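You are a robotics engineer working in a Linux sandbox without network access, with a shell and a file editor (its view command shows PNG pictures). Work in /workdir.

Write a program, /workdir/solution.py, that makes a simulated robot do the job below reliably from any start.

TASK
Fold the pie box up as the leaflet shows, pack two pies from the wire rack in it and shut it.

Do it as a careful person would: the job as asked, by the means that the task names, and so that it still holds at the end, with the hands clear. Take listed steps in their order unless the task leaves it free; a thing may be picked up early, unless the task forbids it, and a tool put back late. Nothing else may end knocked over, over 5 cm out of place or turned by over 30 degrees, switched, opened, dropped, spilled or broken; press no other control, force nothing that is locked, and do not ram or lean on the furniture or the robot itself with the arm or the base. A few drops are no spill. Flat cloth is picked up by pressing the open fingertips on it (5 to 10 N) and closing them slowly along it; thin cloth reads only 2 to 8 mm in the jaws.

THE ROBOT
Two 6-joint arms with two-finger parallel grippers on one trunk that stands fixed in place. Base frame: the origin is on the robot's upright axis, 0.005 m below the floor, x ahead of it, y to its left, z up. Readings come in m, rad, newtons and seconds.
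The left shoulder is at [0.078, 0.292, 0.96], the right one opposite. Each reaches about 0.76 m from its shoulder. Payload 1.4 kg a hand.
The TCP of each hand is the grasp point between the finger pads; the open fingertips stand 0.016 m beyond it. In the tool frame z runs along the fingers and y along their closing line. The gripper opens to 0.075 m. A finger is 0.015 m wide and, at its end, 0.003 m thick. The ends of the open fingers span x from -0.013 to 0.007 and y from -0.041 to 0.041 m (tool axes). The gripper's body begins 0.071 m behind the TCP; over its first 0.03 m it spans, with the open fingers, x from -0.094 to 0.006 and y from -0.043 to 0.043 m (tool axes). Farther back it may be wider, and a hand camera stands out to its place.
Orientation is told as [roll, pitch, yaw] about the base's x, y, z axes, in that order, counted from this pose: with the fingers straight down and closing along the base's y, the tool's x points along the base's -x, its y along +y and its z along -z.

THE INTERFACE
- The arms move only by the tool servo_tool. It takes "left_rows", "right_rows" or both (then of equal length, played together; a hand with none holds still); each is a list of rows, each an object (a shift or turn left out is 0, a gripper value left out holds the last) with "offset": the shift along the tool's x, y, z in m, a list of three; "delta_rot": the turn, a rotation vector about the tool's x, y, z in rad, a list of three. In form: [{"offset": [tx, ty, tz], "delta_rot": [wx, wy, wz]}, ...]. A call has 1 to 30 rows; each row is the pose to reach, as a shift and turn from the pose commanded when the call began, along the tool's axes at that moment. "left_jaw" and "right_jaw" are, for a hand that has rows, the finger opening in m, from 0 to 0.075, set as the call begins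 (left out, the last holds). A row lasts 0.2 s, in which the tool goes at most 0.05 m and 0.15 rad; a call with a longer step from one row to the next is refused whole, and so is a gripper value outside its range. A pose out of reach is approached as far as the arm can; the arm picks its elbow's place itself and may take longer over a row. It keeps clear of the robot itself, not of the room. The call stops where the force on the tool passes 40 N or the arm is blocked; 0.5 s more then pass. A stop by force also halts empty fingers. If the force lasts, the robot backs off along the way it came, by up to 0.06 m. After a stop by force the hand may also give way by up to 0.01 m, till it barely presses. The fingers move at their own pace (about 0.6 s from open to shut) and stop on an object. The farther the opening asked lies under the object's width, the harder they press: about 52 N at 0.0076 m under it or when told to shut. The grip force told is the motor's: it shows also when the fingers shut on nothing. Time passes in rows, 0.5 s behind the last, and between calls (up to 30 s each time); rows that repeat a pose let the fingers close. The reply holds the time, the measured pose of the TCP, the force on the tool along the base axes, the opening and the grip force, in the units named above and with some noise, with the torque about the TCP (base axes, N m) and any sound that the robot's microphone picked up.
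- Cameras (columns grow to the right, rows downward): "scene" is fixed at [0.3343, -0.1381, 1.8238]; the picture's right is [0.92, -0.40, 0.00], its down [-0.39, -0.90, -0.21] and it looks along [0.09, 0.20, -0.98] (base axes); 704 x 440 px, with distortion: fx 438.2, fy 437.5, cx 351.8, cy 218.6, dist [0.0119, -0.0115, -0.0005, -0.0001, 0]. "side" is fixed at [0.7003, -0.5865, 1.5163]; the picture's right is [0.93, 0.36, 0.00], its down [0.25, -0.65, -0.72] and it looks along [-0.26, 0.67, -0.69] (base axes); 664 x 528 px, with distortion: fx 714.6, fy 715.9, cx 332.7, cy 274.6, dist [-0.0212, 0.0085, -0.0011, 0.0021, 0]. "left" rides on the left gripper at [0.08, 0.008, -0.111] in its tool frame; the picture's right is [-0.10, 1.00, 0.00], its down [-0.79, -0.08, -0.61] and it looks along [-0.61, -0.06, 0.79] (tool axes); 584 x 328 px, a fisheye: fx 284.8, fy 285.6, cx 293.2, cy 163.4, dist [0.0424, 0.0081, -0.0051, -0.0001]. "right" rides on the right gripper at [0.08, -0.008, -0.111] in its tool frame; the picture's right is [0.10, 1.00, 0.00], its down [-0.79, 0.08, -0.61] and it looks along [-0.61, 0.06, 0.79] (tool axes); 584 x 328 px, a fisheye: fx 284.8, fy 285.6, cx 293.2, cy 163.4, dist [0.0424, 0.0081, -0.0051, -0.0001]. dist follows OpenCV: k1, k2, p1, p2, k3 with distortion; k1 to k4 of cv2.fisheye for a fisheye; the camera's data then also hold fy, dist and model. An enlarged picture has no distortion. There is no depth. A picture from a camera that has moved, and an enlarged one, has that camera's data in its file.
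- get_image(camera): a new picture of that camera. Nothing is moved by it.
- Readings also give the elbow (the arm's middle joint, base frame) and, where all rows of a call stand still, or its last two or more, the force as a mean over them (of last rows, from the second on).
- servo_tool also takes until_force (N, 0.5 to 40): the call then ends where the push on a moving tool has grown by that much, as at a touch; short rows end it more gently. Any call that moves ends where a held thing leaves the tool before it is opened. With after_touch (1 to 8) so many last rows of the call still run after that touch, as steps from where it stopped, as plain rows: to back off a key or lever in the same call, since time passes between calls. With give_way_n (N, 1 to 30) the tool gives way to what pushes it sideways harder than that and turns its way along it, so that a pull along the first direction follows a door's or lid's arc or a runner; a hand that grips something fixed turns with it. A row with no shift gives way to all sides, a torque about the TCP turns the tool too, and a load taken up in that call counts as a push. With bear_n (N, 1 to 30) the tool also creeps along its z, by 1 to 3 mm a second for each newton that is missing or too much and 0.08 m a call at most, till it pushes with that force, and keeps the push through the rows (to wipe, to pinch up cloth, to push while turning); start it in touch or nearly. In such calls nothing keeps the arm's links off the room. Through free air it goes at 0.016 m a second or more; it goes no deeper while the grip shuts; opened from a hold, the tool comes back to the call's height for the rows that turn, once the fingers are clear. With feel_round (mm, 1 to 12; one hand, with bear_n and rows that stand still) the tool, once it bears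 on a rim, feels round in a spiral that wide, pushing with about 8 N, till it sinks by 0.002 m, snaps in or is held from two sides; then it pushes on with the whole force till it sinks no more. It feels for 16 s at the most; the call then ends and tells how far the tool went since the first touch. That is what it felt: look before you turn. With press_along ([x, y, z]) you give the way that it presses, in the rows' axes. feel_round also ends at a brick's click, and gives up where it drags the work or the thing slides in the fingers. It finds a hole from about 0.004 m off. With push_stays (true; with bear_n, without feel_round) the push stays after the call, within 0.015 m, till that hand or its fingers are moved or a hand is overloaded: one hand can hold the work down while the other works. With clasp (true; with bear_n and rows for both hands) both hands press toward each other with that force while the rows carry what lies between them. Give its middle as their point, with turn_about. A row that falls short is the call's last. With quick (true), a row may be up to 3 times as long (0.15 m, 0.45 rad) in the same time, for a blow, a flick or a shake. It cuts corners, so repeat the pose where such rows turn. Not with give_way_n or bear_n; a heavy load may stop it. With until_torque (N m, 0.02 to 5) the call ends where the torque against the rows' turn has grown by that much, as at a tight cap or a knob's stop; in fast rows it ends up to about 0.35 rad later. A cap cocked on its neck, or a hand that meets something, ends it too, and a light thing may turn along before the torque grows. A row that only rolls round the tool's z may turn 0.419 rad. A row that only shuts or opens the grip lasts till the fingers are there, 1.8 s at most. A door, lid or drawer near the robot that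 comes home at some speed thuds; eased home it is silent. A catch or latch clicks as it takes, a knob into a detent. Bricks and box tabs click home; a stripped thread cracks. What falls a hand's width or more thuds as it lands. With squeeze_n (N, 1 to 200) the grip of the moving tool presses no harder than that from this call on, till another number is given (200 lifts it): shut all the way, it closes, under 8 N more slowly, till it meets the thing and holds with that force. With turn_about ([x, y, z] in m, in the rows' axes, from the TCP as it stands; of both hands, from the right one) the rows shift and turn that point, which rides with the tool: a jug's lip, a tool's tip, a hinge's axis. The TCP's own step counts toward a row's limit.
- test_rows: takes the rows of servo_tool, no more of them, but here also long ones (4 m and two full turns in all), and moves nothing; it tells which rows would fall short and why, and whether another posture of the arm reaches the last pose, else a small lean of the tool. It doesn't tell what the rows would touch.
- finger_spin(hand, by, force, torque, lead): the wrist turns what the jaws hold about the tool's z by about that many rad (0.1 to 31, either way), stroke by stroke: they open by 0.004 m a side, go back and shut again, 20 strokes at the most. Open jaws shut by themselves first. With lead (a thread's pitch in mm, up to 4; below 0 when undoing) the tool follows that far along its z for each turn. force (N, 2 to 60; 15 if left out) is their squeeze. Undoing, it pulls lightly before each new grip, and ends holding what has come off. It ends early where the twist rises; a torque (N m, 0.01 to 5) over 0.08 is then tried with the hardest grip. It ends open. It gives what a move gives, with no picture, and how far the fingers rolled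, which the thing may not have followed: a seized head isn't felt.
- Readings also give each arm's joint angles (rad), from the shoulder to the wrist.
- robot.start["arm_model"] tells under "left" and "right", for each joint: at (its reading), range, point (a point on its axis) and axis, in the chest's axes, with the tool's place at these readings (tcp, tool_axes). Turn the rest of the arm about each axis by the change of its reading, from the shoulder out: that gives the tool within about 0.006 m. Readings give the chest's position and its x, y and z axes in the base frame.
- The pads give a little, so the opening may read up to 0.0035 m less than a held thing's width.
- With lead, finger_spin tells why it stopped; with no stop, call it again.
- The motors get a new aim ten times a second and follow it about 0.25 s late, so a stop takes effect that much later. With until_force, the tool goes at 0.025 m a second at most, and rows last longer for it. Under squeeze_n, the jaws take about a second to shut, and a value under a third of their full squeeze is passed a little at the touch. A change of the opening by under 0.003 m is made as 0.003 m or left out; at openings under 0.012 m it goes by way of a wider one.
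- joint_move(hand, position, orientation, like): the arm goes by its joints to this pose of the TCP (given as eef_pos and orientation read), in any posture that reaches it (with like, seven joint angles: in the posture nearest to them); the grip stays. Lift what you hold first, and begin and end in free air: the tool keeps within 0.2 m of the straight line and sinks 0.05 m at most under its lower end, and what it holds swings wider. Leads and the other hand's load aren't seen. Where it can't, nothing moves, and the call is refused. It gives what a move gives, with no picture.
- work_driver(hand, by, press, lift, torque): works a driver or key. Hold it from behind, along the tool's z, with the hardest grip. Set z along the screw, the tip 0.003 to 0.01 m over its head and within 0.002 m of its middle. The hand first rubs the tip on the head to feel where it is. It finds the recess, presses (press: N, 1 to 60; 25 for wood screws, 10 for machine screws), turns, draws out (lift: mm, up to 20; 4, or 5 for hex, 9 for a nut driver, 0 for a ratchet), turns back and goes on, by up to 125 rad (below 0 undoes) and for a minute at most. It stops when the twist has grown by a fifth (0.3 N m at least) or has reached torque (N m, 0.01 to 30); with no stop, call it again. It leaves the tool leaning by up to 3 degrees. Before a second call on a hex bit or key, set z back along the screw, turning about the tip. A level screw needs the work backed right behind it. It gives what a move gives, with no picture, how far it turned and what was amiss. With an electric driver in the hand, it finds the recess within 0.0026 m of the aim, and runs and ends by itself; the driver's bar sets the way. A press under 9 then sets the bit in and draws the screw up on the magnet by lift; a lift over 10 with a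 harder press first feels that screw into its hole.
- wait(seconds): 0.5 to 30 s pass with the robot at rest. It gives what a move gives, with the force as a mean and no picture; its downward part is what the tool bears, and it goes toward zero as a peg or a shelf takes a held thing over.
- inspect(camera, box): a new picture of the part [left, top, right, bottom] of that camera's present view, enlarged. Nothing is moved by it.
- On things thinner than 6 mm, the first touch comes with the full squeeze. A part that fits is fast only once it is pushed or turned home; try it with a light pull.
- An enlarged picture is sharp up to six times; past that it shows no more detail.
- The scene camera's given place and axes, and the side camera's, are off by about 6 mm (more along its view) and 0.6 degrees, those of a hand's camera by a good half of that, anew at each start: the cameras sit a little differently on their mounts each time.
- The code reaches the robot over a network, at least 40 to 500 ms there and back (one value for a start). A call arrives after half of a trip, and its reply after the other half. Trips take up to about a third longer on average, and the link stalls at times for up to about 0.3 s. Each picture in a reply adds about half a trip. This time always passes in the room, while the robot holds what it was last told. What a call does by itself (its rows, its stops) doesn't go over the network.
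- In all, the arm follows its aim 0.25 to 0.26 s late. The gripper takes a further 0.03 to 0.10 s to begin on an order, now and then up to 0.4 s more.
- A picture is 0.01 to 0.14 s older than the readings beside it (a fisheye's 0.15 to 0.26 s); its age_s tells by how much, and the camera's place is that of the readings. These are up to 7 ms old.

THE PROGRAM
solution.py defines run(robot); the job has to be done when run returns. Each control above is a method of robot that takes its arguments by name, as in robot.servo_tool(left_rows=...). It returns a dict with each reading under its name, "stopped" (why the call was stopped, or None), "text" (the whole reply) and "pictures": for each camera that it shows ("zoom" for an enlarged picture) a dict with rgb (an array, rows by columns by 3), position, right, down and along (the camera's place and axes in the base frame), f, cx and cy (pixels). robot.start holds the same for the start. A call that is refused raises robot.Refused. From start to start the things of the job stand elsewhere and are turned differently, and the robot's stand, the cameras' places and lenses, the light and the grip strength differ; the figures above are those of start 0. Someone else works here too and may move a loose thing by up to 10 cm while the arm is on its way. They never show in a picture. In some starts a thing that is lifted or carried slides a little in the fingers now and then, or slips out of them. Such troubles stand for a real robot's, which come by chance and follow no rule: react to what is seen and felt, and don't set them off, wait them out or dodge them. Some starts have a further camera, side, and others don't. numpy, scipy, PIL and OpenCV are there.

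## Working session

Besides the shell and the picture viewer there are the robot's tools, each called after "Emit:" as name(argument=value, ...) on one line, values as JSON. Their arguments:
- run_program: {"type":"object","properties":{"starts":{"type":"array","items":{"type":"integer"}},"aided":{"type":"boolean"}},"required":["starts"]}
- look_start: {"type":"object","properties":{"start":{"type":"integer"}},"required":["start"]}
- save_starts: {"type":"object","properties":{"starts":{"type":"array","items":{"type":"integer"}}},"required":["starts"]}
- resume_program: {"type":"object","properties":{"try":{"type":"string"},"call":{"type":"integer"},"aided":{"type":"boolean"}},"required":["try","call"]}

Start 0 reads:
time: 0.0
left_eef_pos: [0.287, 0.1769, 0.9913]
left_orientation: [0.005, -0.018, 0.0]
left_contact_force: [0.1, 0.2, 0.2]
left_torque: [0.01, 0.0, 0.01]
left_grip_width: 0.075
left_grasp_force: 0.1
left_joint angles: [0.433, 0.084, 0.0, 1.689, 1.353, 1.583, 0.433]
left_elbow: [0.098, 0.2819, 1.223]
right_eef_pos: [0.2795, -0.4371, 0.9729]
right_orientation: [-0.016, 0.009, -0.007]
right_contact_force: [0.3, -0.4, 0.5]
right_torque: [0.01, 0.03, 0.01]
right_grip_width: 0.075
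right_grasp_force: 0.2
right_joint angles: [-0.471, 0.096, 0.0, 1.754, 1.292, 1.588, -0.464]
right_elbow: [0.1009, -0.3208, 1.223]
chest position: [0.0, 0.0002, 0.96]
chest axes: [[1.0, -0.0001, 0.0], [0.0001, 1.0, 0.0], [0.0, 0.0, 1.0]]
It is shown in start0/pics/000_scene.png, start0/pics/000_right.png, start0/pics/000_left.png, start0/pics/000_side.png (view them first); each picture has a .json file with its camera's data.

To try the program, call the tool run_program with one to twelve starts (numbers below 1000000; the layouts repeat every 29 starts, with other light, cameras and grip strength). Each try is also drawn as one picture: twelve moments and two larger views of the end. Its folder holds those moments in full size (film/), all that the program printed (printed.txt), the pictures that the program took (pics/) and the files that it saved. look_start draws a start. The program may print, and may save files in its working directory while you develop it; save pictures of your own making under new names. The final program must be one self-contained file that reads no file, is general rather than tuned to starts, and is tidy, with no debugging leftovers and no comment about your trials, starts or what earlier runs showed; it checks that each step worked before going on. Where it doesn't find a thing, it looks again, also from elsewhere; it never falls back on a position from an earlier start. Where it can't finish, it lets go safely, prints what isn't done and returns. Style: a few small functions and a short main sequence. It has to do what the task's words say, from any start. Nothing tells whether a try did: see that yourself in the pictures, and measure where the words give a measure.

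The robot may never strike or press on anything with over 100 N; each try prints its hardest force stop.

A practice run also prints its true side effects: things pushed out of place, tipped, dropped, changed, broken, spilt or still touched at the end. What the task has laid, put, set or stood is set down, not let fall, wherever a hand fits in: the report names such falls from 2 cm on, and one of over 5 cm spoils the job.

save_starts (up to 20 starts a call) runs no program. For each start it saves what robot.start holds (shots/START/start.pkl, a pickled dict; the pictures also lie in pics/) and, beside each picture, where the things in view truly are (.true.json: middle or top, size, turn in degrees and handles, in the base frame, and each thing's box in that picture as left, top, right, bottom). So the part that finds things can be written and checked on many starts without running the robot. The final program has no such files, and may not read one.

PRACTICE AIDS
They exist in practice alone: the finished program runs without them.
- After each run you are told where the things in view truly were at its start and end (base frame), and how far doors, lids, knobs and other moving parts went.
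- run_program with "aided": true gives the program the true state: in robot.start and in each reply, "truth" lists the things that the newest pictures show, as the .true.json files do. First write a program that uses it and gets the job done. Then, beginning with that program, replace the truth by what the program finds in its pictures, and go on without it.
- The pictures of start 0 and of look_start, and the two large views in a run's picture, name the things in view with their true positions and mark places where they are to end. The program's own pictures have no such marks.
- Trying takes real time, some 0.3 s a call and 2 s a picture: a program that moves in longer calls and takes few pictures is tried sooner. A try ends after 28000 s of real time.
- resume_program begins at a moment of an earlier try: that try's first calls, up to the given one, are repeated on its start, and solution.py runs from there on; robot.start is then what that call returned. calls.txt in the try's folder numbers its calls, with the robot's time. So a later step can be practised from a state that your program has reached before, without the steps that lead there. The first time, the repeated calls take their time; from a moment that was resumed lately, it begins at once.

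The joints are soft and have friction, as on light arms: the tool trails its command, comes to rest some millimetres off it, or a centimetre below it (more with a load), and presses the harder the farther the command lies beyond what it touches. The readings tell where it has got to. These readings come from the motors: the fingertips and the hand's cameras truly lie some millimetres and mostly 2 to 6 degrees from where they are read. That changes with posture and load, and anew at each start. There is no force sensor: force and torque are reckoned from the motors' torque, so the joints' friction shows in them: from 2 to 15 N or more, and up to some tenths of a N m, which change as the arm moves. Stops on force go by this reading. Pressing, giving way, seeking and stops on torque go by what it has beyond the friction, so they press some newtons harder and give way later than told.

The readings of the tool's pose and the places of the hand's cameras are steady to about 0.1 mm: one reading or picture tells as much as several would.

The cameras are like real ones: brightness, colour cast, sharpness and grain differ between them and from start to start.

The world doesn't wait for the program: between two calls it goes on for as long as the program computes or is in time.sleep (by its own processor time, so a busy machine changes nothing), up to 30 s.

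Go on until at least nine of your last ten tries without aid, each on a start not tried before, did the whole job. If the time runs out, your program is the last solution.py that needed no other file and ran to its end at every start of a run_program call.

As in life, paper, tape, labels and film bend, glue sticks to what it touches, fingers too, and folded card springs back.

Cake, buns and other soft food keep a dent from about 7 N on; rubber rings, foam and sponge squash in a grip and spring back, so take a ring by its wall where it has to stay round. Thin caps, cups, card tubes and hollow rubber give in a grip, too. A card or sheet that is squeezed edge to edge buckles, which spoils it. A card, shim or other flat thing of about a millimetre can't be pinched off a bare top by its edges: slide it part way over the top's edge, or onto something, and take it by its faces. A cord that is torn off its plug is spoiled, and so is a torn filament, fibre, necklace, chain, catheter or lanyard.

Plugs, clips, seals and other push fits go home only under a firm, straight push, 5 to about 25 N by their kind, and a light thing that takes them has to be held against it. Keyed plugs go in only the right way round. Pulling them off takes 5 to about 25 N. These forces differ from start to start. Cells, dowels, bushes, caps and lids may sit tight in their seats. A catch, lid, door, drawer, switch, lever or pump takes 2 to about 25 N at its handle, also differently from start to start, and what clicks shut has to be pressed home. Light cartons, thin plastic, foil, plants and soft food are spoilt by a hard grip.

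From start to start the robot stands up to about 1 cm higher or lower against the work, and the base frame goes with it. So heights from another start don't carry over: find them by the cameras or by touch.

```bash
cd /workdir; ls -laR . | head -50; for f in start0/pics/*.json; do echo $f; cat $f; echo; done; nproc; free -g; python3 -V
```

```text
.:
total 16
drwxr-xr-x  4 agent agent 4096 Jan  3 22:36 .
drwxr-xr-x 22 root  root  4096 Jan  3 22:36 ..
drwxr-xr-x  2 agent agent 4096 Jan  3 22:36 pics
drwxr-xr-x  3 agent agent 4096 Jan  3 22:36 start0

./pics:
total 8
drwxr-xr-x 2 agent agent 4096 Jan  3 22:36 .
drwxr-xr-x 4 agent agent 4096 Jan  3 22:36 ..

./start0:
total 12
drwxr-xr-x 3 agent agent 4096 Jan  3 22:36 .
drwxr-xr-x 4 agent agent 4096 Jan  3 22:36 ..
drwxr-xr-x 2 agent agent 4096 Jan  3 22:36 pics

./start0/pics:
total 1568
drwxr-xr-x 2 agent agent   4096 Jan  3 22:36 .
drwxr-xr-x 3 agent agent   4096 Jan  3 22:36 ..
-rw-r--r-- 1 agent agent    276 Jan  1  1970 000_left.json
-rw-r--r-- 1 agent agent 287560 Jan  1  1970 000_left.png
-rw-r--r-- 1 agent agent    274 Jan  1  1970 000_right.json
-rw-r--r-- 1 agent agent 256166 Jan  1  1970 000_right.png
-rw-r--r-- 1 agent agent    278 Jan  1  1970 000_scene.json
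-rw-r--r-- 1 agent agent 482562 Jan  1  1970 000_scene.png
-rw-r--r-- 1 agent agent    277 Jan  1  1970 000_side.json
-rw-r--r-- 1 agent agent 547356 Jan  1  1970 000_side.png
start0/pics/000_left.json
{"position": [0.2047, 0.1847, 1.1008], "right": [0.0968, 0.9953, 0.0069], "down": [0.7758, -0.0798, 0.6259], "along": [0.6235, -0.0553, -0.7798], "f": 284.8, "cx": 293.2, "cy": 163.4, "fy": 285.6, "dist": [0.0424, 0.0081, -0.0051, -0.0001], "model": "fisheye", "age_s": 0.193}
start0/pics/000_right.json
{"position": [0.2002, -0.442, 1.0844], "right": [-0.0907, 0.9957, -0.0138], "down": [0.7921, 0.0806, 0.6051], "along": [0.6037, 0.044, -0.796], "f": 284.8, "cx": 293.2, "cy": 163.4, "fy": 285.6, "dist": [0.0424, 0.0081, -0.0051, -0.0001], "model": "fisheye", "age_s": 0.182}
start0/pics/000_scene.json
{"position": [0.3343, -0.1381, 1.8238], "right": [0.9179, -0.3969, 0.0], "down": [-0.3877, -0.8966, -0.2142], "along": [0.085, 0.1966, -0.9768], "f": 438.2, "cx": 351.8, "cy": 218.6, "fy": 437.5, "dist": [0.0119, -0.0115, -0.0005, -0.0001, 0], "model": "radial", "age_s": 0.048}
start0/pics/000_side.json
{"position": [0.7003, -0.5865, 1.5163], "right": [0.9316, 0.3635, 0.0], "down": [0.2518, -0.6454, -0.7211], "along": [-0.2621, 0.6718, -0.6928], "f": 714.6, "cx": 332.7, "cy": 274.6, "fy": 715.9, "dist": [-0.0212, 0.0085, -0.0011, 0.0021, 0], "model": "radial", "age_s": 0.053}
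2
               total        used        free      shared  buff/cache   available
Mem:               3           0           3           0           0           3
Swap:              0           0           0
Python 3.13.15
```

View /workdir/start0/pics/000_scene.png

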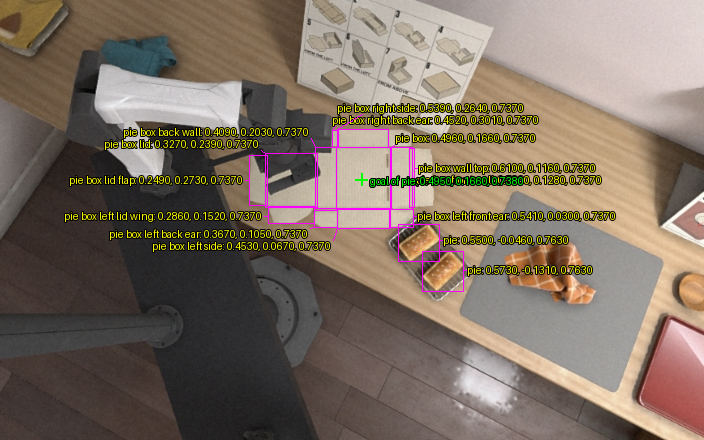

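View /workdir/start0/pics/000_side.png

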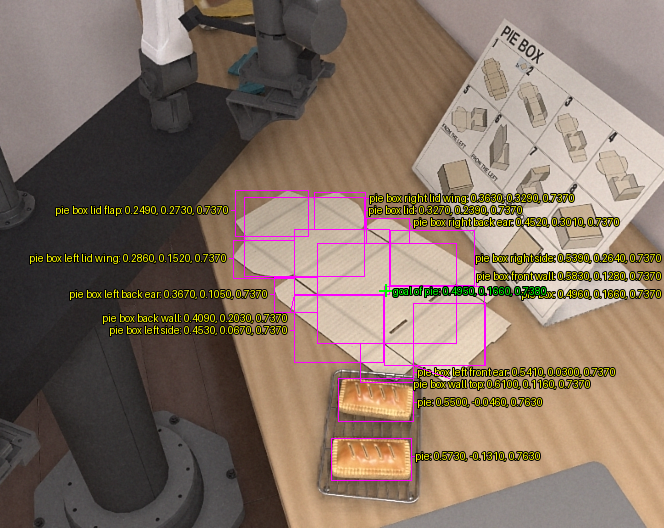

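View /workdir/start0/pics/000_left.png

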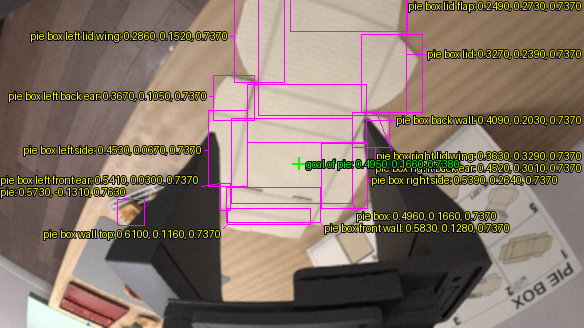

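View /workdir/start0/pics/000_right.png

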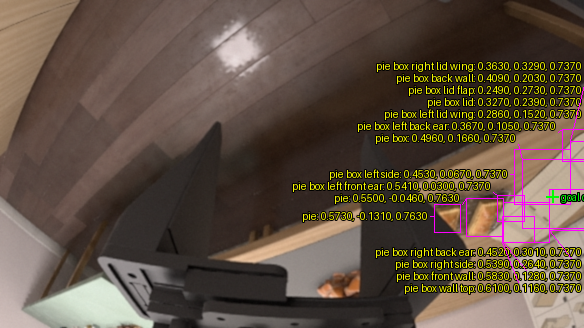

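Emit:
save_starts(starts=[0,1,2,3,4,5,6,7,8,9,10,11,12,13,14,15,16,17,18,19])

```text
shots/0: start.pkl, pics/000_scene.true.json, pics/000_right.true.json, pics/000_left.true.json, pics/000_side.true.json
shots/1: start.pkl, pics/000_scene.true.json, pics/000_right.true.json, pics/000_left.true.json, pics/000_side.true.json
shots/2: start.pkl, pics/000_scene.true.json, pics/000_right.true.json, pics/000_left.true.json, pics/000_side.true.json
shots/3: start.pkl, pics/000_scene.true.json, pics/000_right.true.json, pics/000_left.true.json, pics/000_side.true.json
shots/4: start.pkl, pics/000_scene.true.json, pics/000_right.true.json, pics/000_left.true.json, pics/000_side.true.json
shots/5: start.pkl, pics/000_scene.true.json, pics/000_right.true.json, pics/000_left.true.json, pics/000_side.true.json
shots/6: start.pkl, pics/000_scene.true.json, pics/000_right.true.json, pics/000_left.true.json, pics/000_side.true.json
shots/7: start.pkl, pics/000_scene.true.json, pics/000_right.true.json, pics/000_left.true.json, pics/000_side.true.json
shots/8: start.pkl, pics/000_scene.true.json, pics/000_right.true.json, pics/000_left.true.json, pics/000_side.true.json
shots/9: start.pkl, pics/000_scene.true.json, pics/000_right.true.json, pics/000_left.true.json, pics/000_side.true.json
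shots/10: start.pkl, pics/000_scene.true.json, pics/000_right.true.json, pics/000_left.true.json, pics/000_side.true.json
shots/11: start.pkl, pics/000_scene.true.json, pics/000_right.true.json, pics/000_left.true.json, pics/000_side.true.json
shots/12: start.pkl, pics/000_scene.true.json, pics/000_right.true.json, pics/000_left.true.json, pics/000_side.true.json
shots/13: start.pkl, pics/000_scene.true.json, pics/000_right.true.json, pics/000_left.true.json, pics/000_side.true.json
shots/14: start.pkl, pics/000_scene.true.json, pics/000_right.true.json, pics/000_left.true.json, pics/000_side.true.json
shots/15: start.pkl, pics/000_scene.true.json, pics/000_right.true.json, pics/000_left.true.json, pics/000_side.true.json
shots/16: start.pkl, pics/000_scene.true.json, pics/000_right.true.json, pics/000_left.true.json, pics/000_side.true.json
shots/17: start.pkl, pics/000_scene.true.json, pics/000_right.true.json, pics/000_left.true.json, pics/000_side.true.json
shots/18: start.pkl, pics/000_scene.true.json, pics/000_right.true.json, pics/000_left.true.json, pics/000_side.true.json
shots/19: start.pkl, pics/000_scene.true.json, pics/000_right.true.json, pics/000_left.true.json, pics/000_side.true.json
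```

Emit:
save_starts(starts=[20,21,22,23,24,25,26,27,28,29,30,31,32,33,34,35,36,37,38,39])

```text
shots/20: start.pkl, pics/000_scene.true.json, pics/000_right.true.json, pics/000_left.true.json, pics/000_side.true.json
shots/21: start.pkl, pics/000_scene.true.json, pics/000_right.true.json, pics/000_left.true.json, pics/000_side.true.json
shots/22: start.pkl, pics/000_scene.true.json, pics/000_right.true.json, pics/000_left.true.json, pics/000_side.true.json
shots/23: start.pkl, pics/000_scene.true.json, pics/000_right.true.json, pics/000_left.true.json, pics/000_side.true.json
shots/24: start.pkl, pics/000_scene.true.json, pics/000_right.true.json, pics/000_left.true.json, pics/000_side.true.json
shots/25: start.pkl, pics/000_scene.true.json, pics/000_right.true.json, pics/000_left.true.json, pics/000_side.true.json
shots/26: start.pkl, pics/000_scene.true.json, pics/000_right.true.json, pics/000_left.true.json, pics/000_side.true.json
shots/27: start.pkl, pics/000_scene.true.json, pics/000_right.true.json, pics/000_left.true.json, pics/000_side.true.json
shots/28: start.pkl, pics/000_scene.true.json, pics/000_right.true.json, pics/000_left.true.json, pics/000_side.true.json
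shots/29: start.pkl, pics/000_scene.true.json, pics/000_right.true.json, pics/000_left.true.json, pics/000_side.true.json
shots/30: start.pkl, pics/000_scene.true.json, pics/000_right.true.json, pics/000_left.true.json, pics/000_side.true.json
shots/31: start.pkl, pics/000_scene.true.json, pics/000_right.true.json, pics/000_left.true.json, pics/000_side.true.json
shots/32: start.pkl, pics/000_scene.true.json, pics/000_right.true.json, pics/000_left.true.json, pics/000_side.true.json
shots/33: start.pkl, pics/000_scene.true.json, pics/000_right.true.json, pics/000_left.true.json, pics/000_side.true.json
shots/34: start.pkl, pics/000_scene.true.json, pics/000_right.true.json, pics/000_left.true.json, pics/000_side.true.json
shots/35: start.pkl, pics/000_scene.true.json, pics/000_right.true.json, pics/000_left.true.json, pics/000_side.true.json
shots/36: start.pkl, pics/000_scene.true.json, pics/000_right.true.json, pics/000_left.true.json, pics/000_side.true.json
shots/37: start.pkl, pics/000_scene.true.json, pics/000_right.true.json, pics/000_left.true.json, pics/000_side.true.json
shots/38: start.pkl, pics/000_scene.true.json, pics/000_right.true.json, pics/000_left.true.json, pics/000_side.true.json
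shots/39: start.pkl, pics/000_scene.true.json, pics/000_right.true.json, pics/000_left.true.json, pics/000_side.true.json
```

```bash
cd /workdir; ls -R shots/0; cat shots/0/pics/000_scene.true.json | python3 -m json.tool --compact; python3 -c "
import pickle
d=pickle.load(open('shots/0/start.pkl','rb'))
for k,v in d.items():
    if k=='pictures':
        for c,p in v.items(): print(c,{a:(b if a!='rgb' else b.shape) for a,b in p.items()})
    else: print(k,':',v)
"; pip list 2>/dev/null
```

```text
shots/0:
pics
start.pkl

shots/0/pics:
000_left.json
000_left.png
000_left.true.json
000_right.json
000_right.png
000_right.true.json
000_scene.json
000_scene.png
000_scene.true.json
000_side.json
000_side.png
000_side.true.json
{"time_s":0.0,"things":[{"name":"pie box","centre":[0.496,0.166,0.737],"size":[0.163,0.138,0.003],"yaw":67.0,"tilt":0,"foot_top_z":[0.735,0.738],"box":[336,147,391,209]},{"name":"pie","centre":[0.55,-0.046,0.763],"size":[0.05,0.094,0.027],"yaw":-78.0,"tilt":0,"foot_top_z":[0.749,0.777],"box":[398,224,439,261]},{"name":"pie box inside","top":[0.495,0.166,0.738],"size":[0.136,0.101],"yaw":67.0},{"name":"pie","centre":[0.573,-0.131,0.763],"size":[0.05,0.094,0.027],"yaw":-71.0,"tilt":0,"foot_top_z":[0.749,0.777],"box":[422,251,463,291]},{"name":"pie box left lid wing","centre":[0.286,0.152,0.737],"handles":[[0.269,0.142,0.737]],"moves":"turns","axis":[-0.92,0.4,0.0],"pivot":[0.296,0.169,0.737],"now":0.0,"shut_open":[90.0,0.0],"box":[268,206,314,223]},{"name":"pie box lid","centre":[0.327,0.239,0.737],"moves":"turns","axis":[0.4,0.92,0.0],"pivot":[0.386,0.214,0.737],"now":-0.0,"shut_open":[90.0,0.0],"box":[265,153,317,207]},{"name":"pie box lid flap","centre":[0.249,0.273,0.737],"handles":[[0.237,0.279,0.737]],"moves":"turns","axis":[0.4,0.92,0.0],"pivot":[0.269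,0.265,0.737],"now":0.0,"shut_open":[90.0,0.0],"box":[249,155,267,205]},{"name":"pie box left back ear","centre":[0.367,0.105,0.737],"handles":[[0.351,0.123,0.737]],"moves":"turns","axis":[0.4,0.92,0.0],"pivot":[0.393,0.093,0.737],"now":0.0,"shut_open":[90.0,0.0],"box":[314,210,337,227]},{"name":"pie box back wall","centre":[0.409,0.203,0.737],"moves":"turns","axis":[0.4,0.92,0.0],"pivot":[0.433,0.193,0.737],"now":-0.0,"shut_open":[90.0,0.0],"box":[315,147,336,208]},{"name":"pie box right lid wing","centre":[0.363,0.329,0.737],"handles":[[0.358,0.348,0.737]],"moves":"turns","axis":[0.92,-0.4,0.0],"pivot":[0.358,0.31,0.737],"now":0.0,"shut_open":[90.0,0.0]},{"name":"pie box left side","centre":[0.453,0.067,0.737],"moves":"turns","axis":[-0.92,0.4,0.0],"pivot":[0.464,0.091,0.737],"now":0.0,"shut_open":[90.0,0.0],"box":[337,208,390,228]},{"name":"pie box right back ear","centre":[0.452,0.301,0.737],"handles":[[0.431,0.306,0.737]],"moves":"turns","axis":[0.4,0.92,0.0],"pivot":[0.479,0.291,0.737],"now":0.0,"shut_open":[90.0,0.0],"box":[332,130,338,147]},{"name":"pie box right side","centre":[0.539,0.264,0.737],"moves":"turns","axis":[0.92,-0.4,0.0],"pivot":[0.529,0.24,0.737],"now":-0.0,"shut_open":[90.0,0.0],"box":[337,129,388,147]},{"name":"pie box left front ear","centre":[0.541,0.03,0.737],"handles":[[0.566,0.03,0.737]],"moves":"turns","axis":[-0.4,-0.92,0.0],"pivot":[0.513,0.041,0.737],"now":-0.0,"shut_open":[90.0,0.0],"box":[389,209,413,227]},{"name":"pie box front wall","centre":[0.583,0.128,0.737],"moves":"turns","axis":[-0.4,-0.92,0.0],"pivot":[0.56,0.138,0.737],"now":-0.0,"shut_open":[90.0,0.0],"box":[390,147,412,209]},{"name":"pie box wall top","centre":[0.61,0.116,0.737],"moves":"turns","axis":[-0.4,-0.92,0.0],"pivot":[0.606,0.118,0.737],"now":-0.0,"shut_open":[90.0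,0.0],"box":[409,148,414,207]}]}
stopped : None
text : time: 0.0
left_eef_pos: [0.287, 0.1769, 0.9913]
left_orientation: [0.005, -0.018, 0.0]
left_contact_force: [0.1, 0.2, 0.2]
left_torque: [0.01, 0.0, 0.01]
left_grip_width: 0.075
left_grasp_force: 0.1
left_joint angles: [0.433, 0.084, 0.0, 1.689, 1.353, 1.583, 0.433]
left_elbow: [0.098, 0.2819, 1.223]
right_eef_pos: [0.2795, -0.4371, 0.9729]
right_orientation: [-0.016, 0.009, -0.007]
right_contact_force: [0.3, -0.4, 0.5]
right_torque: [0.01, 0.03, 0.01]
right_grip_width: 0.075
right_grasp_force: 0.2
right_joint angles: [-0.471, 0.096, 0.0, 1.754, 1.292, 1.588, -0.464]
right_elbow: [0.1009, -0.3208, 1.223]
chest position: [0.0, 0.0002, 0.96]
chest axes: [[1.0, -0.0001, 0.0], [0.0001, 1.0, 0.0], [0.0, 0.0, 1.0]]
time : 0.0
left_eef_pos : [0.287, 0.1769, 0.9913]
left_orientation : [0.005, -0.018, 0.0]
left_contact_force : [0.1, 0.2, 0.2]
left_torque : [0.01, 0.0, 0.01]
left_grip_width : 0.075
left_grasp_force : 0.1
left_joint angles : [0.433, 0.084, 0.0, 1.689, 1.353, 1.583, 0.433]
left_elbow : [0.098, 0.2819, 1.223]
right_eef_pos : [0.2795, -0.4371, 0.9729]
right_orientation : [-0.016, 0.009, -0.007]
right_contact_force : [0.3, -0.4, 0.5]
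right_torque : [0.01, 0.03, 0.01]
right_grip_width : 0.075
right_grasp_force : 0.2
right_joint angles : [-0.471, 0.096, 0.0, 1.754, 1.292, 1.588, -0.464]
right_elbow : [0.1009, -0.3208, 1.223]
chest position : [0.0, 0.0002, 0.96]
chest axes : [[1.0, -0.0001, 0.0], [0.0001, 1.0, 0.0], [0.0, 0.0, 1.0]]
scene {'position': array([ 0.3343, -0.1381,  1.8238]), 'right': array([ 0.9179, -0.3969,  0.    ]), 'down': array([-0.3877, -0.8966, -0.2142]), 'along': array([ 0.085 ,  0.1966, -0.9768]), 'f': 438.2, 'cx': 351.8, 'cy': 218.6, 'fy': 437.5, 'dist': array([ 0.0119, -0.0115, -0.0005, -0.0001,  0.    ]), 'model': 'radial', 'age_s': 0.048, 'rgb': (440, 704, 3)}
right {'position': array([ 0.2002, -0.442 ,  1.0844]), 'right': array([-0.0907,  0.9957, -0.0138]), 'down': array([0.7921, 0.0806, 0.6051]), 'along': array([ 0.6037,  0.044 , -0.796 ]), 'f': 284.8, 'cx': 293.2, 'cy': 163.4, 'fy': 285.6, 'dist': array([ 0.0424,  0.0081, -0.0051, -0.0001]), 'model': 'fisheye', 'age_s': 0.182, 'rgb': (328, 584, 3)}
left {'position': array([0.2047, 0.1847, 1.1008]), 'right': array([0.0968, 0.9953, 0.0069]), 'down': array([ 0.7758, -0.0798,  0.6259]), 'along': array([ 0.6235, -0.0553, -0.7798]), 'f': 284.8, 'cx': 293.2, 'cy': 163.4, 'fy': 285.6, 'dist': array([ 0.0424,  0.0081, -0.0051, -0.0001]), 'model': 'fisheye', 'age_s': 0.193, 'rgb': (328, 584, 3)}
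side {'position': array([ 0.7003, -0.5865,  1.5163]), 'right': array([0.9316, 0.3635, 0.    ]), 'down': array([ 0.2518, -0.6454, -0.7211]), 'along': array([-0.2621,  0.6718, -0.6928]), 'f': 714.6, 'cx': 332.7, 'cy': 274.6, 'fy': 715.9, 'dist': array([-0.0212,  0.0085, -0.0011,  0.0021,  0.    ]), 'model': 'radial', 'age_s': 0.053, 'rgb': (528, 664, 3)}
arm_model : {'left': {'at': [0.43371, 0.08447, 0.0, 1.69018, 1.35315, 1.58284, 0.43319], 'range': [[-2.58309, 3.01942], [-1.53589, 2.05949], [0.0, 0.0], [0.03491, 3.05433], [-1.53589, 1.53589], [0.03491, 3.10669], [-2.05949, 2.05949]], 'point': [[0.06, 0.3, -0.0409], [0.0781, 0.2916, 0.0], [0.0781, 0.2916, 0.0], [0.0984, 0.2822, 0.2631], [0.3271, 0.1763, 0.2722], [0.3639, 0.1593, 0.1987], [0.3286, 0.1761, 0.1629]], 'axis': [[0.0, 0.0, -1.0], [0.4202, 0.9074, 0.0], [0.0, 0.0, 0.0], [0.4202, 0.9074, 0.0], [0.4202, 0.9074, 0.0], [0.9073, -0.4202, 0.0136], [-0.0174, -0.0052, 0.9998]], 'slides': [False, False, False, False, False, False, False], 'tcp': [0.2869, 0.1768, 0.0312], 'tool_axes': [[-0.9999, 0.0004, -0.0174], [0.0003, 1.0, 0.0052], [0.0174, 0.0052, -0.9998]]}, 'right': {'at': [-0.47089, 0.09669, 0.0, 1.75388, 1.29189, 1.5879, -0.46338], 'range': [[-2.58309, 3.01942], [-1.53589, 2.05949], [0.0, 0.0], [0.03491, 3.05433], [-1.53589, 1.53589], [0.03491, 3.10669], [-2.05949, 2.05949]], 'point': [[0.06, -0.3, -0.0409], [0.0778, -0.3091, 0.0], [0.0778, -0.3091, 0.0], [0.1005, -0.3206, 0.2628], [0.3252, -0.435, 0.2528], [0.3603, -0.4529, 0.1787], [0.3248, -0.4355, 0.1435]], 'axis': [[0.0, 0.0, 1.0], [0.4537, 0.8911, 0.0], [0.0, 0.0, 0.0], [0.4537, 0.8911, 0.0], [0.4537, 0.8911, 0.0], [-0.8912, 0.4537, 0.0009], [-0.0086, -0.0149, -0.9999]], 'slides': [False, False, False, False, False, False, False], 'tcp': [0.2797, -0.4371, 0.0129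], 'tool_axes': [[-0.9999, 0.0076, 0.0085], [0.0075, 0.9999, -0.0149], [-0.0086, -0.0149, -0.9999]]}}
```

```bash
cd /workdir; mkdir -p v; cat > mont.py <<'E'
import sys,cv2,numpy as np
def mont(files,out,cols=3,scale=1.0,labels=None):
    ims=[cv2.imread(f) if isinstance(f,str) else f for f in files]
    ims=[cv2.resize(i,None,fx=scale,fy=scale,interpolation=cv2.INTER_AREA if scale<1 else cv2.INTER_CUBIC) for i in ims]
    h=max(i.shape[0] for i in ims);w=max(i.shape[1] for i in ims)
    rows=(len(ims)+cols-1)//cols
    M=np.zeros((rows*h,cols*w,3),np.uint8)
    for k,i in enumerate(ims):
        r,c=divmod(k,cols);M[r*h:r*h+i.shape[0],c*w:c*w+i.shape[1]]=i
        l=labels[k] if labels else (files[k] if isinstance(files[k],str) else str(k))
        cv2.putText(M,l[-34:],(c*w+4,r*h+14),0,0.45,(0,255,255),1)
    cv2.imwrite(out,M)
if __name__=='__main__':
    mont(sys.argv[4:],sys.argv[1],int(sys.argv[2]),float(sys.argv[3]))
E
python3 mont.py v/a.jpg 3 0.9 shots/{0,1,2,3,4,5,6,7,8,9,10,11}/pics/000_scene.png
python3 - <<'E'
import json,pickle,numpy as np
for s in range(40):
    T={}
    pies=[]
    for c in ['scene','side','left','right']:
        try: t=json.load(open(f'shots/{s}/pics/000_{c}.true.json'))['things']
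        except: continue
        for x in t:
            if x['name']=='pie':
                if x['centre'] not in [p['centre'] for p in pies]: pies.append(x)
            else: T[x['name']]=x
    b=T['pie box'];f=T['pie box front wall']
    d=np.array(f['centre'])-b['centre']
    st=pickle.load(open(f'shots/{s}/start.pkl','rb'))
    print(s,b['centre'],b['size'],'front dir %.0f'%np.degrees(np.arctan2(d[1],d[0])),T.get('pie box inside',{}).get('size'),[(p['centre'],p['size'],p['yaw']) for p in pies],len(T),st['pictures']['scene']['position'])
print(T.keys())
E
```

```text
0 [0.496, 0.166, 0.737] [0.163, 0.138, 0.003] front dir -24 [0.136, 0.101] [([0.55, -0.046, 0.763], [0.05, 0.094, 0.027], -78.0), ([0.573, -0.131, 0.763], [0.05, 0.094, 0.027], -71.0)] 14 [ 0.3343 -0.1381  1.8238]
1 [0.352, 0.151, 0.725] [0.163, 0.138, 0.003] front dir -68 [0.136, 0.101] [([0.383, -0.16, 0.751], [0.05, 0.094, 0.027], -173.0), ([0.471, -0.155, 0.751], [0.05, 0.094, 0.027], -180.0)] 14 [ 0.1509 -0.0085  1.7318]
2 [0.491, 0.314, 0.726] [0.163, 0.138, 0.003] front dir -43 [0.136, 0.101] [([0.712, 0.156, 0.753], [0.05, 0.094, 0.027], -70.0), ([0.746, 0.075, 0.754], [0.05, 0.094, 0.027], -63.0)] 14 [ 0.3553 -0.2134  2.012 ]
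3 [0.512, 0.124, 0.738] [0.163, 0.138, 0.003] front dir -81 [0.136, 0.101] [([0.514, -0.124, 0.764], [0.05, 0.094, 0.027], -16.0), ([0.431, -0.094, 0.764], [0.05, 0.094, 0.027], -23.0)] 14 [0.1261 0.0914 1.6881]
4 [0.486, 0.115, 0.727] [0.163, 0.138, 0.003] front dir -108 [0.136, 0.101] [([0.455, -0.137, 0.753], [0.05, 0.094, 0.027], -20.0), ([0.374, -0.101, 0.753], [0.05, 0.094, 0.027], -27.0)] 14 [0.5831 0.103  1.7277]
5 [0.43, 0.155, 0.727] [0.163, 0.138, 0.003] front dir -58 [0.136, 0.101] [([0.702, -0.115, 0.755], [0.05, 0.094, 0.027], 11.0), ([0.614, -0.125, 0.754], [0.05, 0.094, 0.027], 4.0)] 14 [ 0.32   -0.1305  1.807 ]
6 [0.514, 0.036, 0.727] [0.163, 0.138, 0.003] front dir -71 [0.136, 0.101] [([0.589, -0.25, 0.753], [0.05, 0.094, 0.027], 16.0), ([0.673, -0.222, 0.753], [0.05, 0.094, 0.027], 23.0)] 13 [ 0.3575 -0.1597  1.8061]
7 [0.481, 0.089, 0.723] [0.163, 0.138, 0.003] front dir -58 [0.136, 0.101] [([0.607, -0.192, 0.749], [0.05, 0.094, 0.027], -133.0), ([0.671, -0.132, 0.75], [0.05, 0.094, 0.027], -140.0)] 14 [ 0.401  -0.0944  1.8663]
8 [0.444, -0.099, 0.725] [0.163, 0.138, 0.003] front dir -95 [0.136, 0.101] [([0.534, -0.4, 0.752], [0.05, 0.094, 0.027], -84.0), ([0.548, -0.487, 0.753], [0.05, 0.094, 0.027], -77.0)] 14 [ 0.0908 -0.231   1.7626]
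9 [0.359, 0.168, 0.723] [0.163, 0.138, 0.003] front dir -99 [0.136, 0.101] [([0.426, -0.134, 0.749], [0.05, 0.094, 0.027], 151.0), ([0.5, -0.182, 0.75], [0.05, 0.094, 0.027], 144.0)] 14 [0.6441 0.027  1.7856]
10 [0.39, 0.142, 0.739] [0.163, 0.138, 0.003] front dir -67 [0.136, 0.101] [([0.485, -0.117, 0.765], [0.05, 0.094, 0.027], 130.0), ([0.536, -0.189, 0.766], [0.05, 0.094, 0.027], 123.0)] 14 [ 0.2049 -0.1088  1.815 ]
11 [0.45, 0.189, 0.724] [0.163, 0.138, 0.003] front dir -96 [0.136, 0.101] [([0.4, -0.173, 0.75], [0.05, 0.094, 0.027], 171.0), ([0.486, -0.192, 0.751], [0.05, 0.094, 0.027], 165.0)] 14 [0.2516 0.4186 1.6813]
12 [0.376, 0.159, 0.727] [0.163, 0.138, 0.003] front dir -86 [0.136, 0.101] [([0.391, -0.166, 0.755], [0.05, 0.094, 0.027], -136.0), ([0.458, -0.11, 0.754], [0.05, 0.094, 0.027], -143.0)] 14 [0.5035 0.2279 2.0835]Traceback (most recent call last):
  File "<stdin>", line 12, in <module>
KeyError: 'pie box front wall'
```

View /workdir/v/a.jpg

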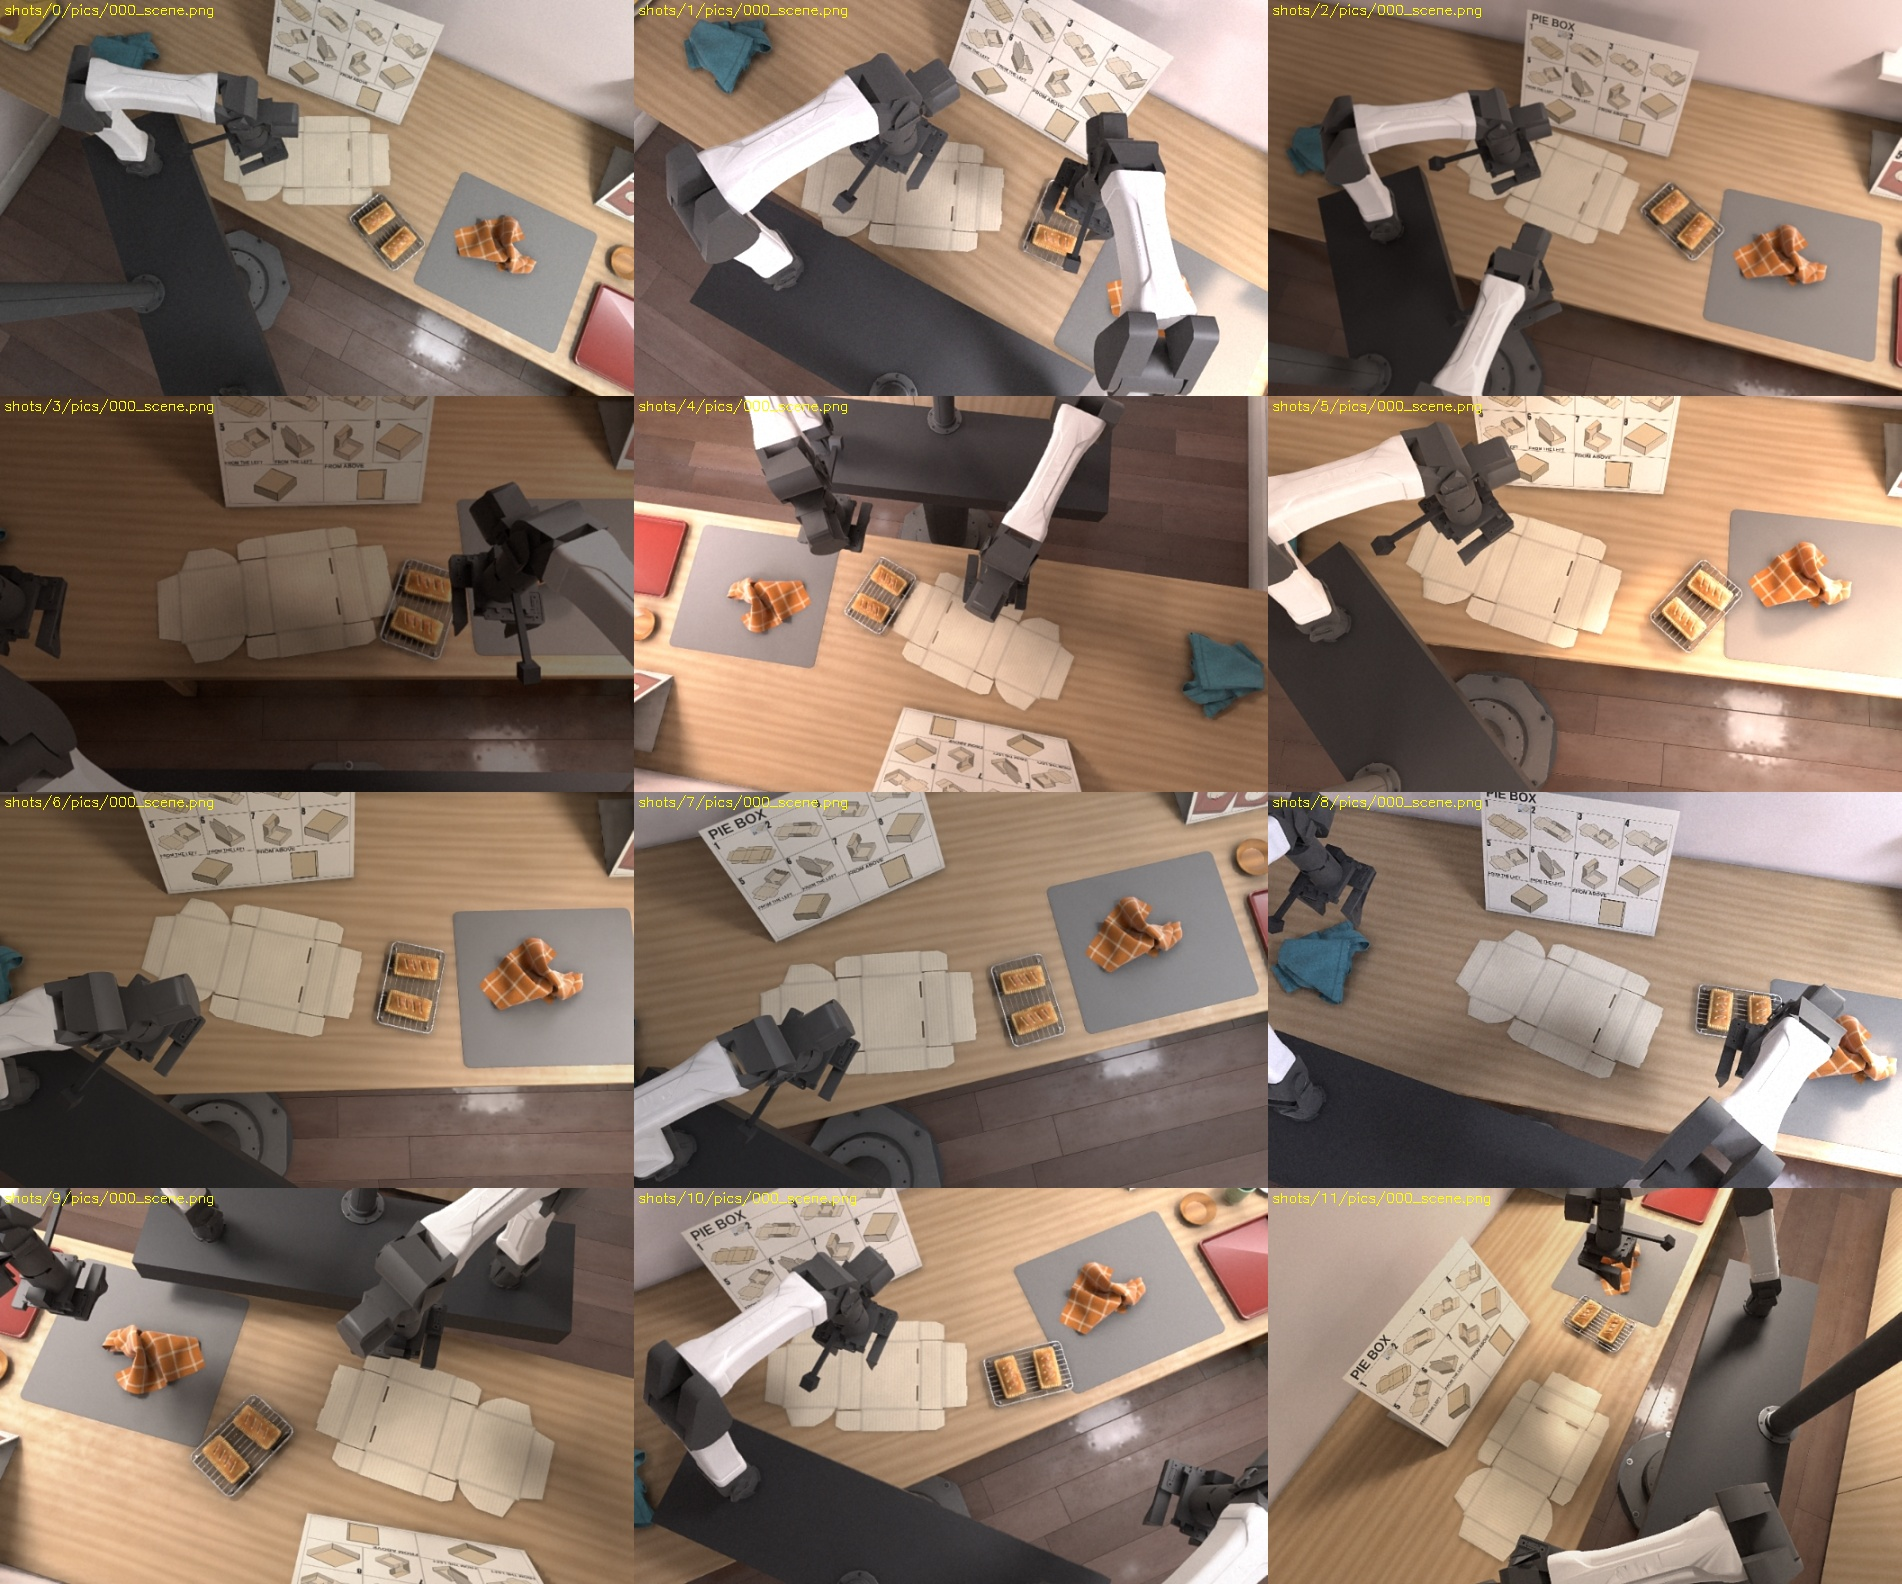

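```bash
cd /workdir; cat > truth.py <<'E'
import json,pickle,numpy as np
def truth(s):
    T={};pies=[]
    for c in ['scene','side','left','right']:
        try: t=json.load(open(f'shots/{s}/pics/000_{c}.true.json'))['things']
        except: continue
        for x in t:
            if x['name']=='pie':
                if x['centre'] not in [p['centre'] for p in pies]: pies.append(x)
            else: T[x['name']]=x
    return T,pies
def start(s): return pickle.load(open(f'shots/{s}/start.pkl','rb'))
if __name__=='__main__':
  names=set()
  for s in range(40):
    T,pies=truth(s)
    names|=set(T)
    b=T['pie box'];f=T['pie box lid']
    d=-(np.array(f['centre'])-b['centre'])
    st=start(s)
    print(s,b['centre'],'front %.0f'%np.degrees(np.arctan2(d[1],d[0])),[(p['centre'][:2],p['yaw']) for p in pies],len(T),st['pictures']['scene']['position'],st['pictures']['scene']['f'],st['pictures'].get('side',{}).get('position'),st['left_eef_pos'],st['right_eef_pos'])
  print(names)
E
python3 truth.py; python3 mont.py v/a.jpg 3 0.9 shots/{12,13,14,15,16,17,18,19,20,21,22,23}/pics/000_scene.png;python3 mont.py v/b.jpg 4 0.7 shots/{1,2,3,4,5,6,7,8,9,10,11,12}/pics/000_side.png
```

```text
0 [0.496, 0.166, 0.737] front -23 [([0.55, -0.046], -78.0), ([0.573, -0.131], -71.0)] 14 [ 0.3343 -0.1381  1.8238] 438.2 [ 0.7003 -0.5865  1.5163] [0.287, 0.1769, 0.9913] [0.2795, -0.4371, 0.9729]
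1 [0.352, 0.151, 0.725] front -67 [([0.383, -0.16], -173.0), ([0.471, -0.155], -180.0)] 14 [ 0.1509 -0.0085  1.7318] 484.3 [0.1436 0.8391 1.3276] [0.2898, 0.1717, 1.0059] [0.3702, -0.138, 0.9362]
2 [0.491, 0.314, 0.726] front -43 [([0.712, 0.156], -70.0), ([0.746, 0.075], -63.0)] 14 [ 0.3553 -0.2134  2.012 ] 590.0 [ 0.9052 -0.7848  2.0707] [0.3248, 0.2839, 0.9787] [0.2711, 0.0227, 0.9375]
3 [0.512, 0.124, 0.738] front -81 [([0.514, -0.124], -16.0), ([0.431, -0.094], -23.0)] 14 [0.1261 0.0914 1.6881] 564.8 [ 0.9912 -0.6038  1.6271] [0.3231, 0.5283, 0.9491] [0.3613, -0.1582, 0.9489]
4 [0.486, 0.115, 0.727] front -107 [([0.455, -0.137], -20.0), ([0.374, -0.101], -27.0)] 14 [0.5831 0.103  1.7277] 412.1 [0.381  0.8329 1.3385] [0.3615, 0.1651, 0.9386] [0.2948, -0.1553, 0.9892]
5 [0.43, 0.155, 0.727] front -58 [([0.702, -0.115], 11.0), ([0.614, -0.125], 4.0)] 14 [ 0.32   -0.1305  1.807 ] 549.5 [ 0.6285 -0.8266  1.8227] [0.331, 0.2217, 0.9861] [0.2768, -0.445, 1.0106]
6 [0.514, 0.036, 0.727] front -70 [([0.589, -0.25], 16.0), ([0.673, -0.222], 23.0)] 13 [ 0.3575 -0.1597  1.8061] 555.5 [ 0.5204 -0.8041  1.4272] [0.2565, 0.0901, 1.0149] [0.2408, -0.4882, 1.0067]
7 [0.481, 0.089, 0.723] front -59 [([0.607, -0.192], -133.0), ([0.671, -0.132], -140.0)] 14 [ 0.401  -0.0944  1.8663] 585.5 [ 0.4879 -0.7597  1.5197] [0.3056, 0.1296, 0.9936] [0.3145, -0.5427, 0.9349]
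8 [0.444, -0.099, 0.725] front -95 [([0.534, -0.4], -84.0), ([0.548, -0.487], -77.0)] 14 [ 0.0908 -0.231   1.7626] 534.7 [ 0.8459 -0.5395  1.5887] [0.4015, 0.387, 0.9338] [0.3215, -0.4406, 0.935]Traceback (most recent call last):
  File "/workdir/truth.py", line 18, in <module>
    b=T['pie box'];f=T['pie box lid']
                     ~^^^^^^^^^^^^^^^
KeyError: 'pie box lid'
```

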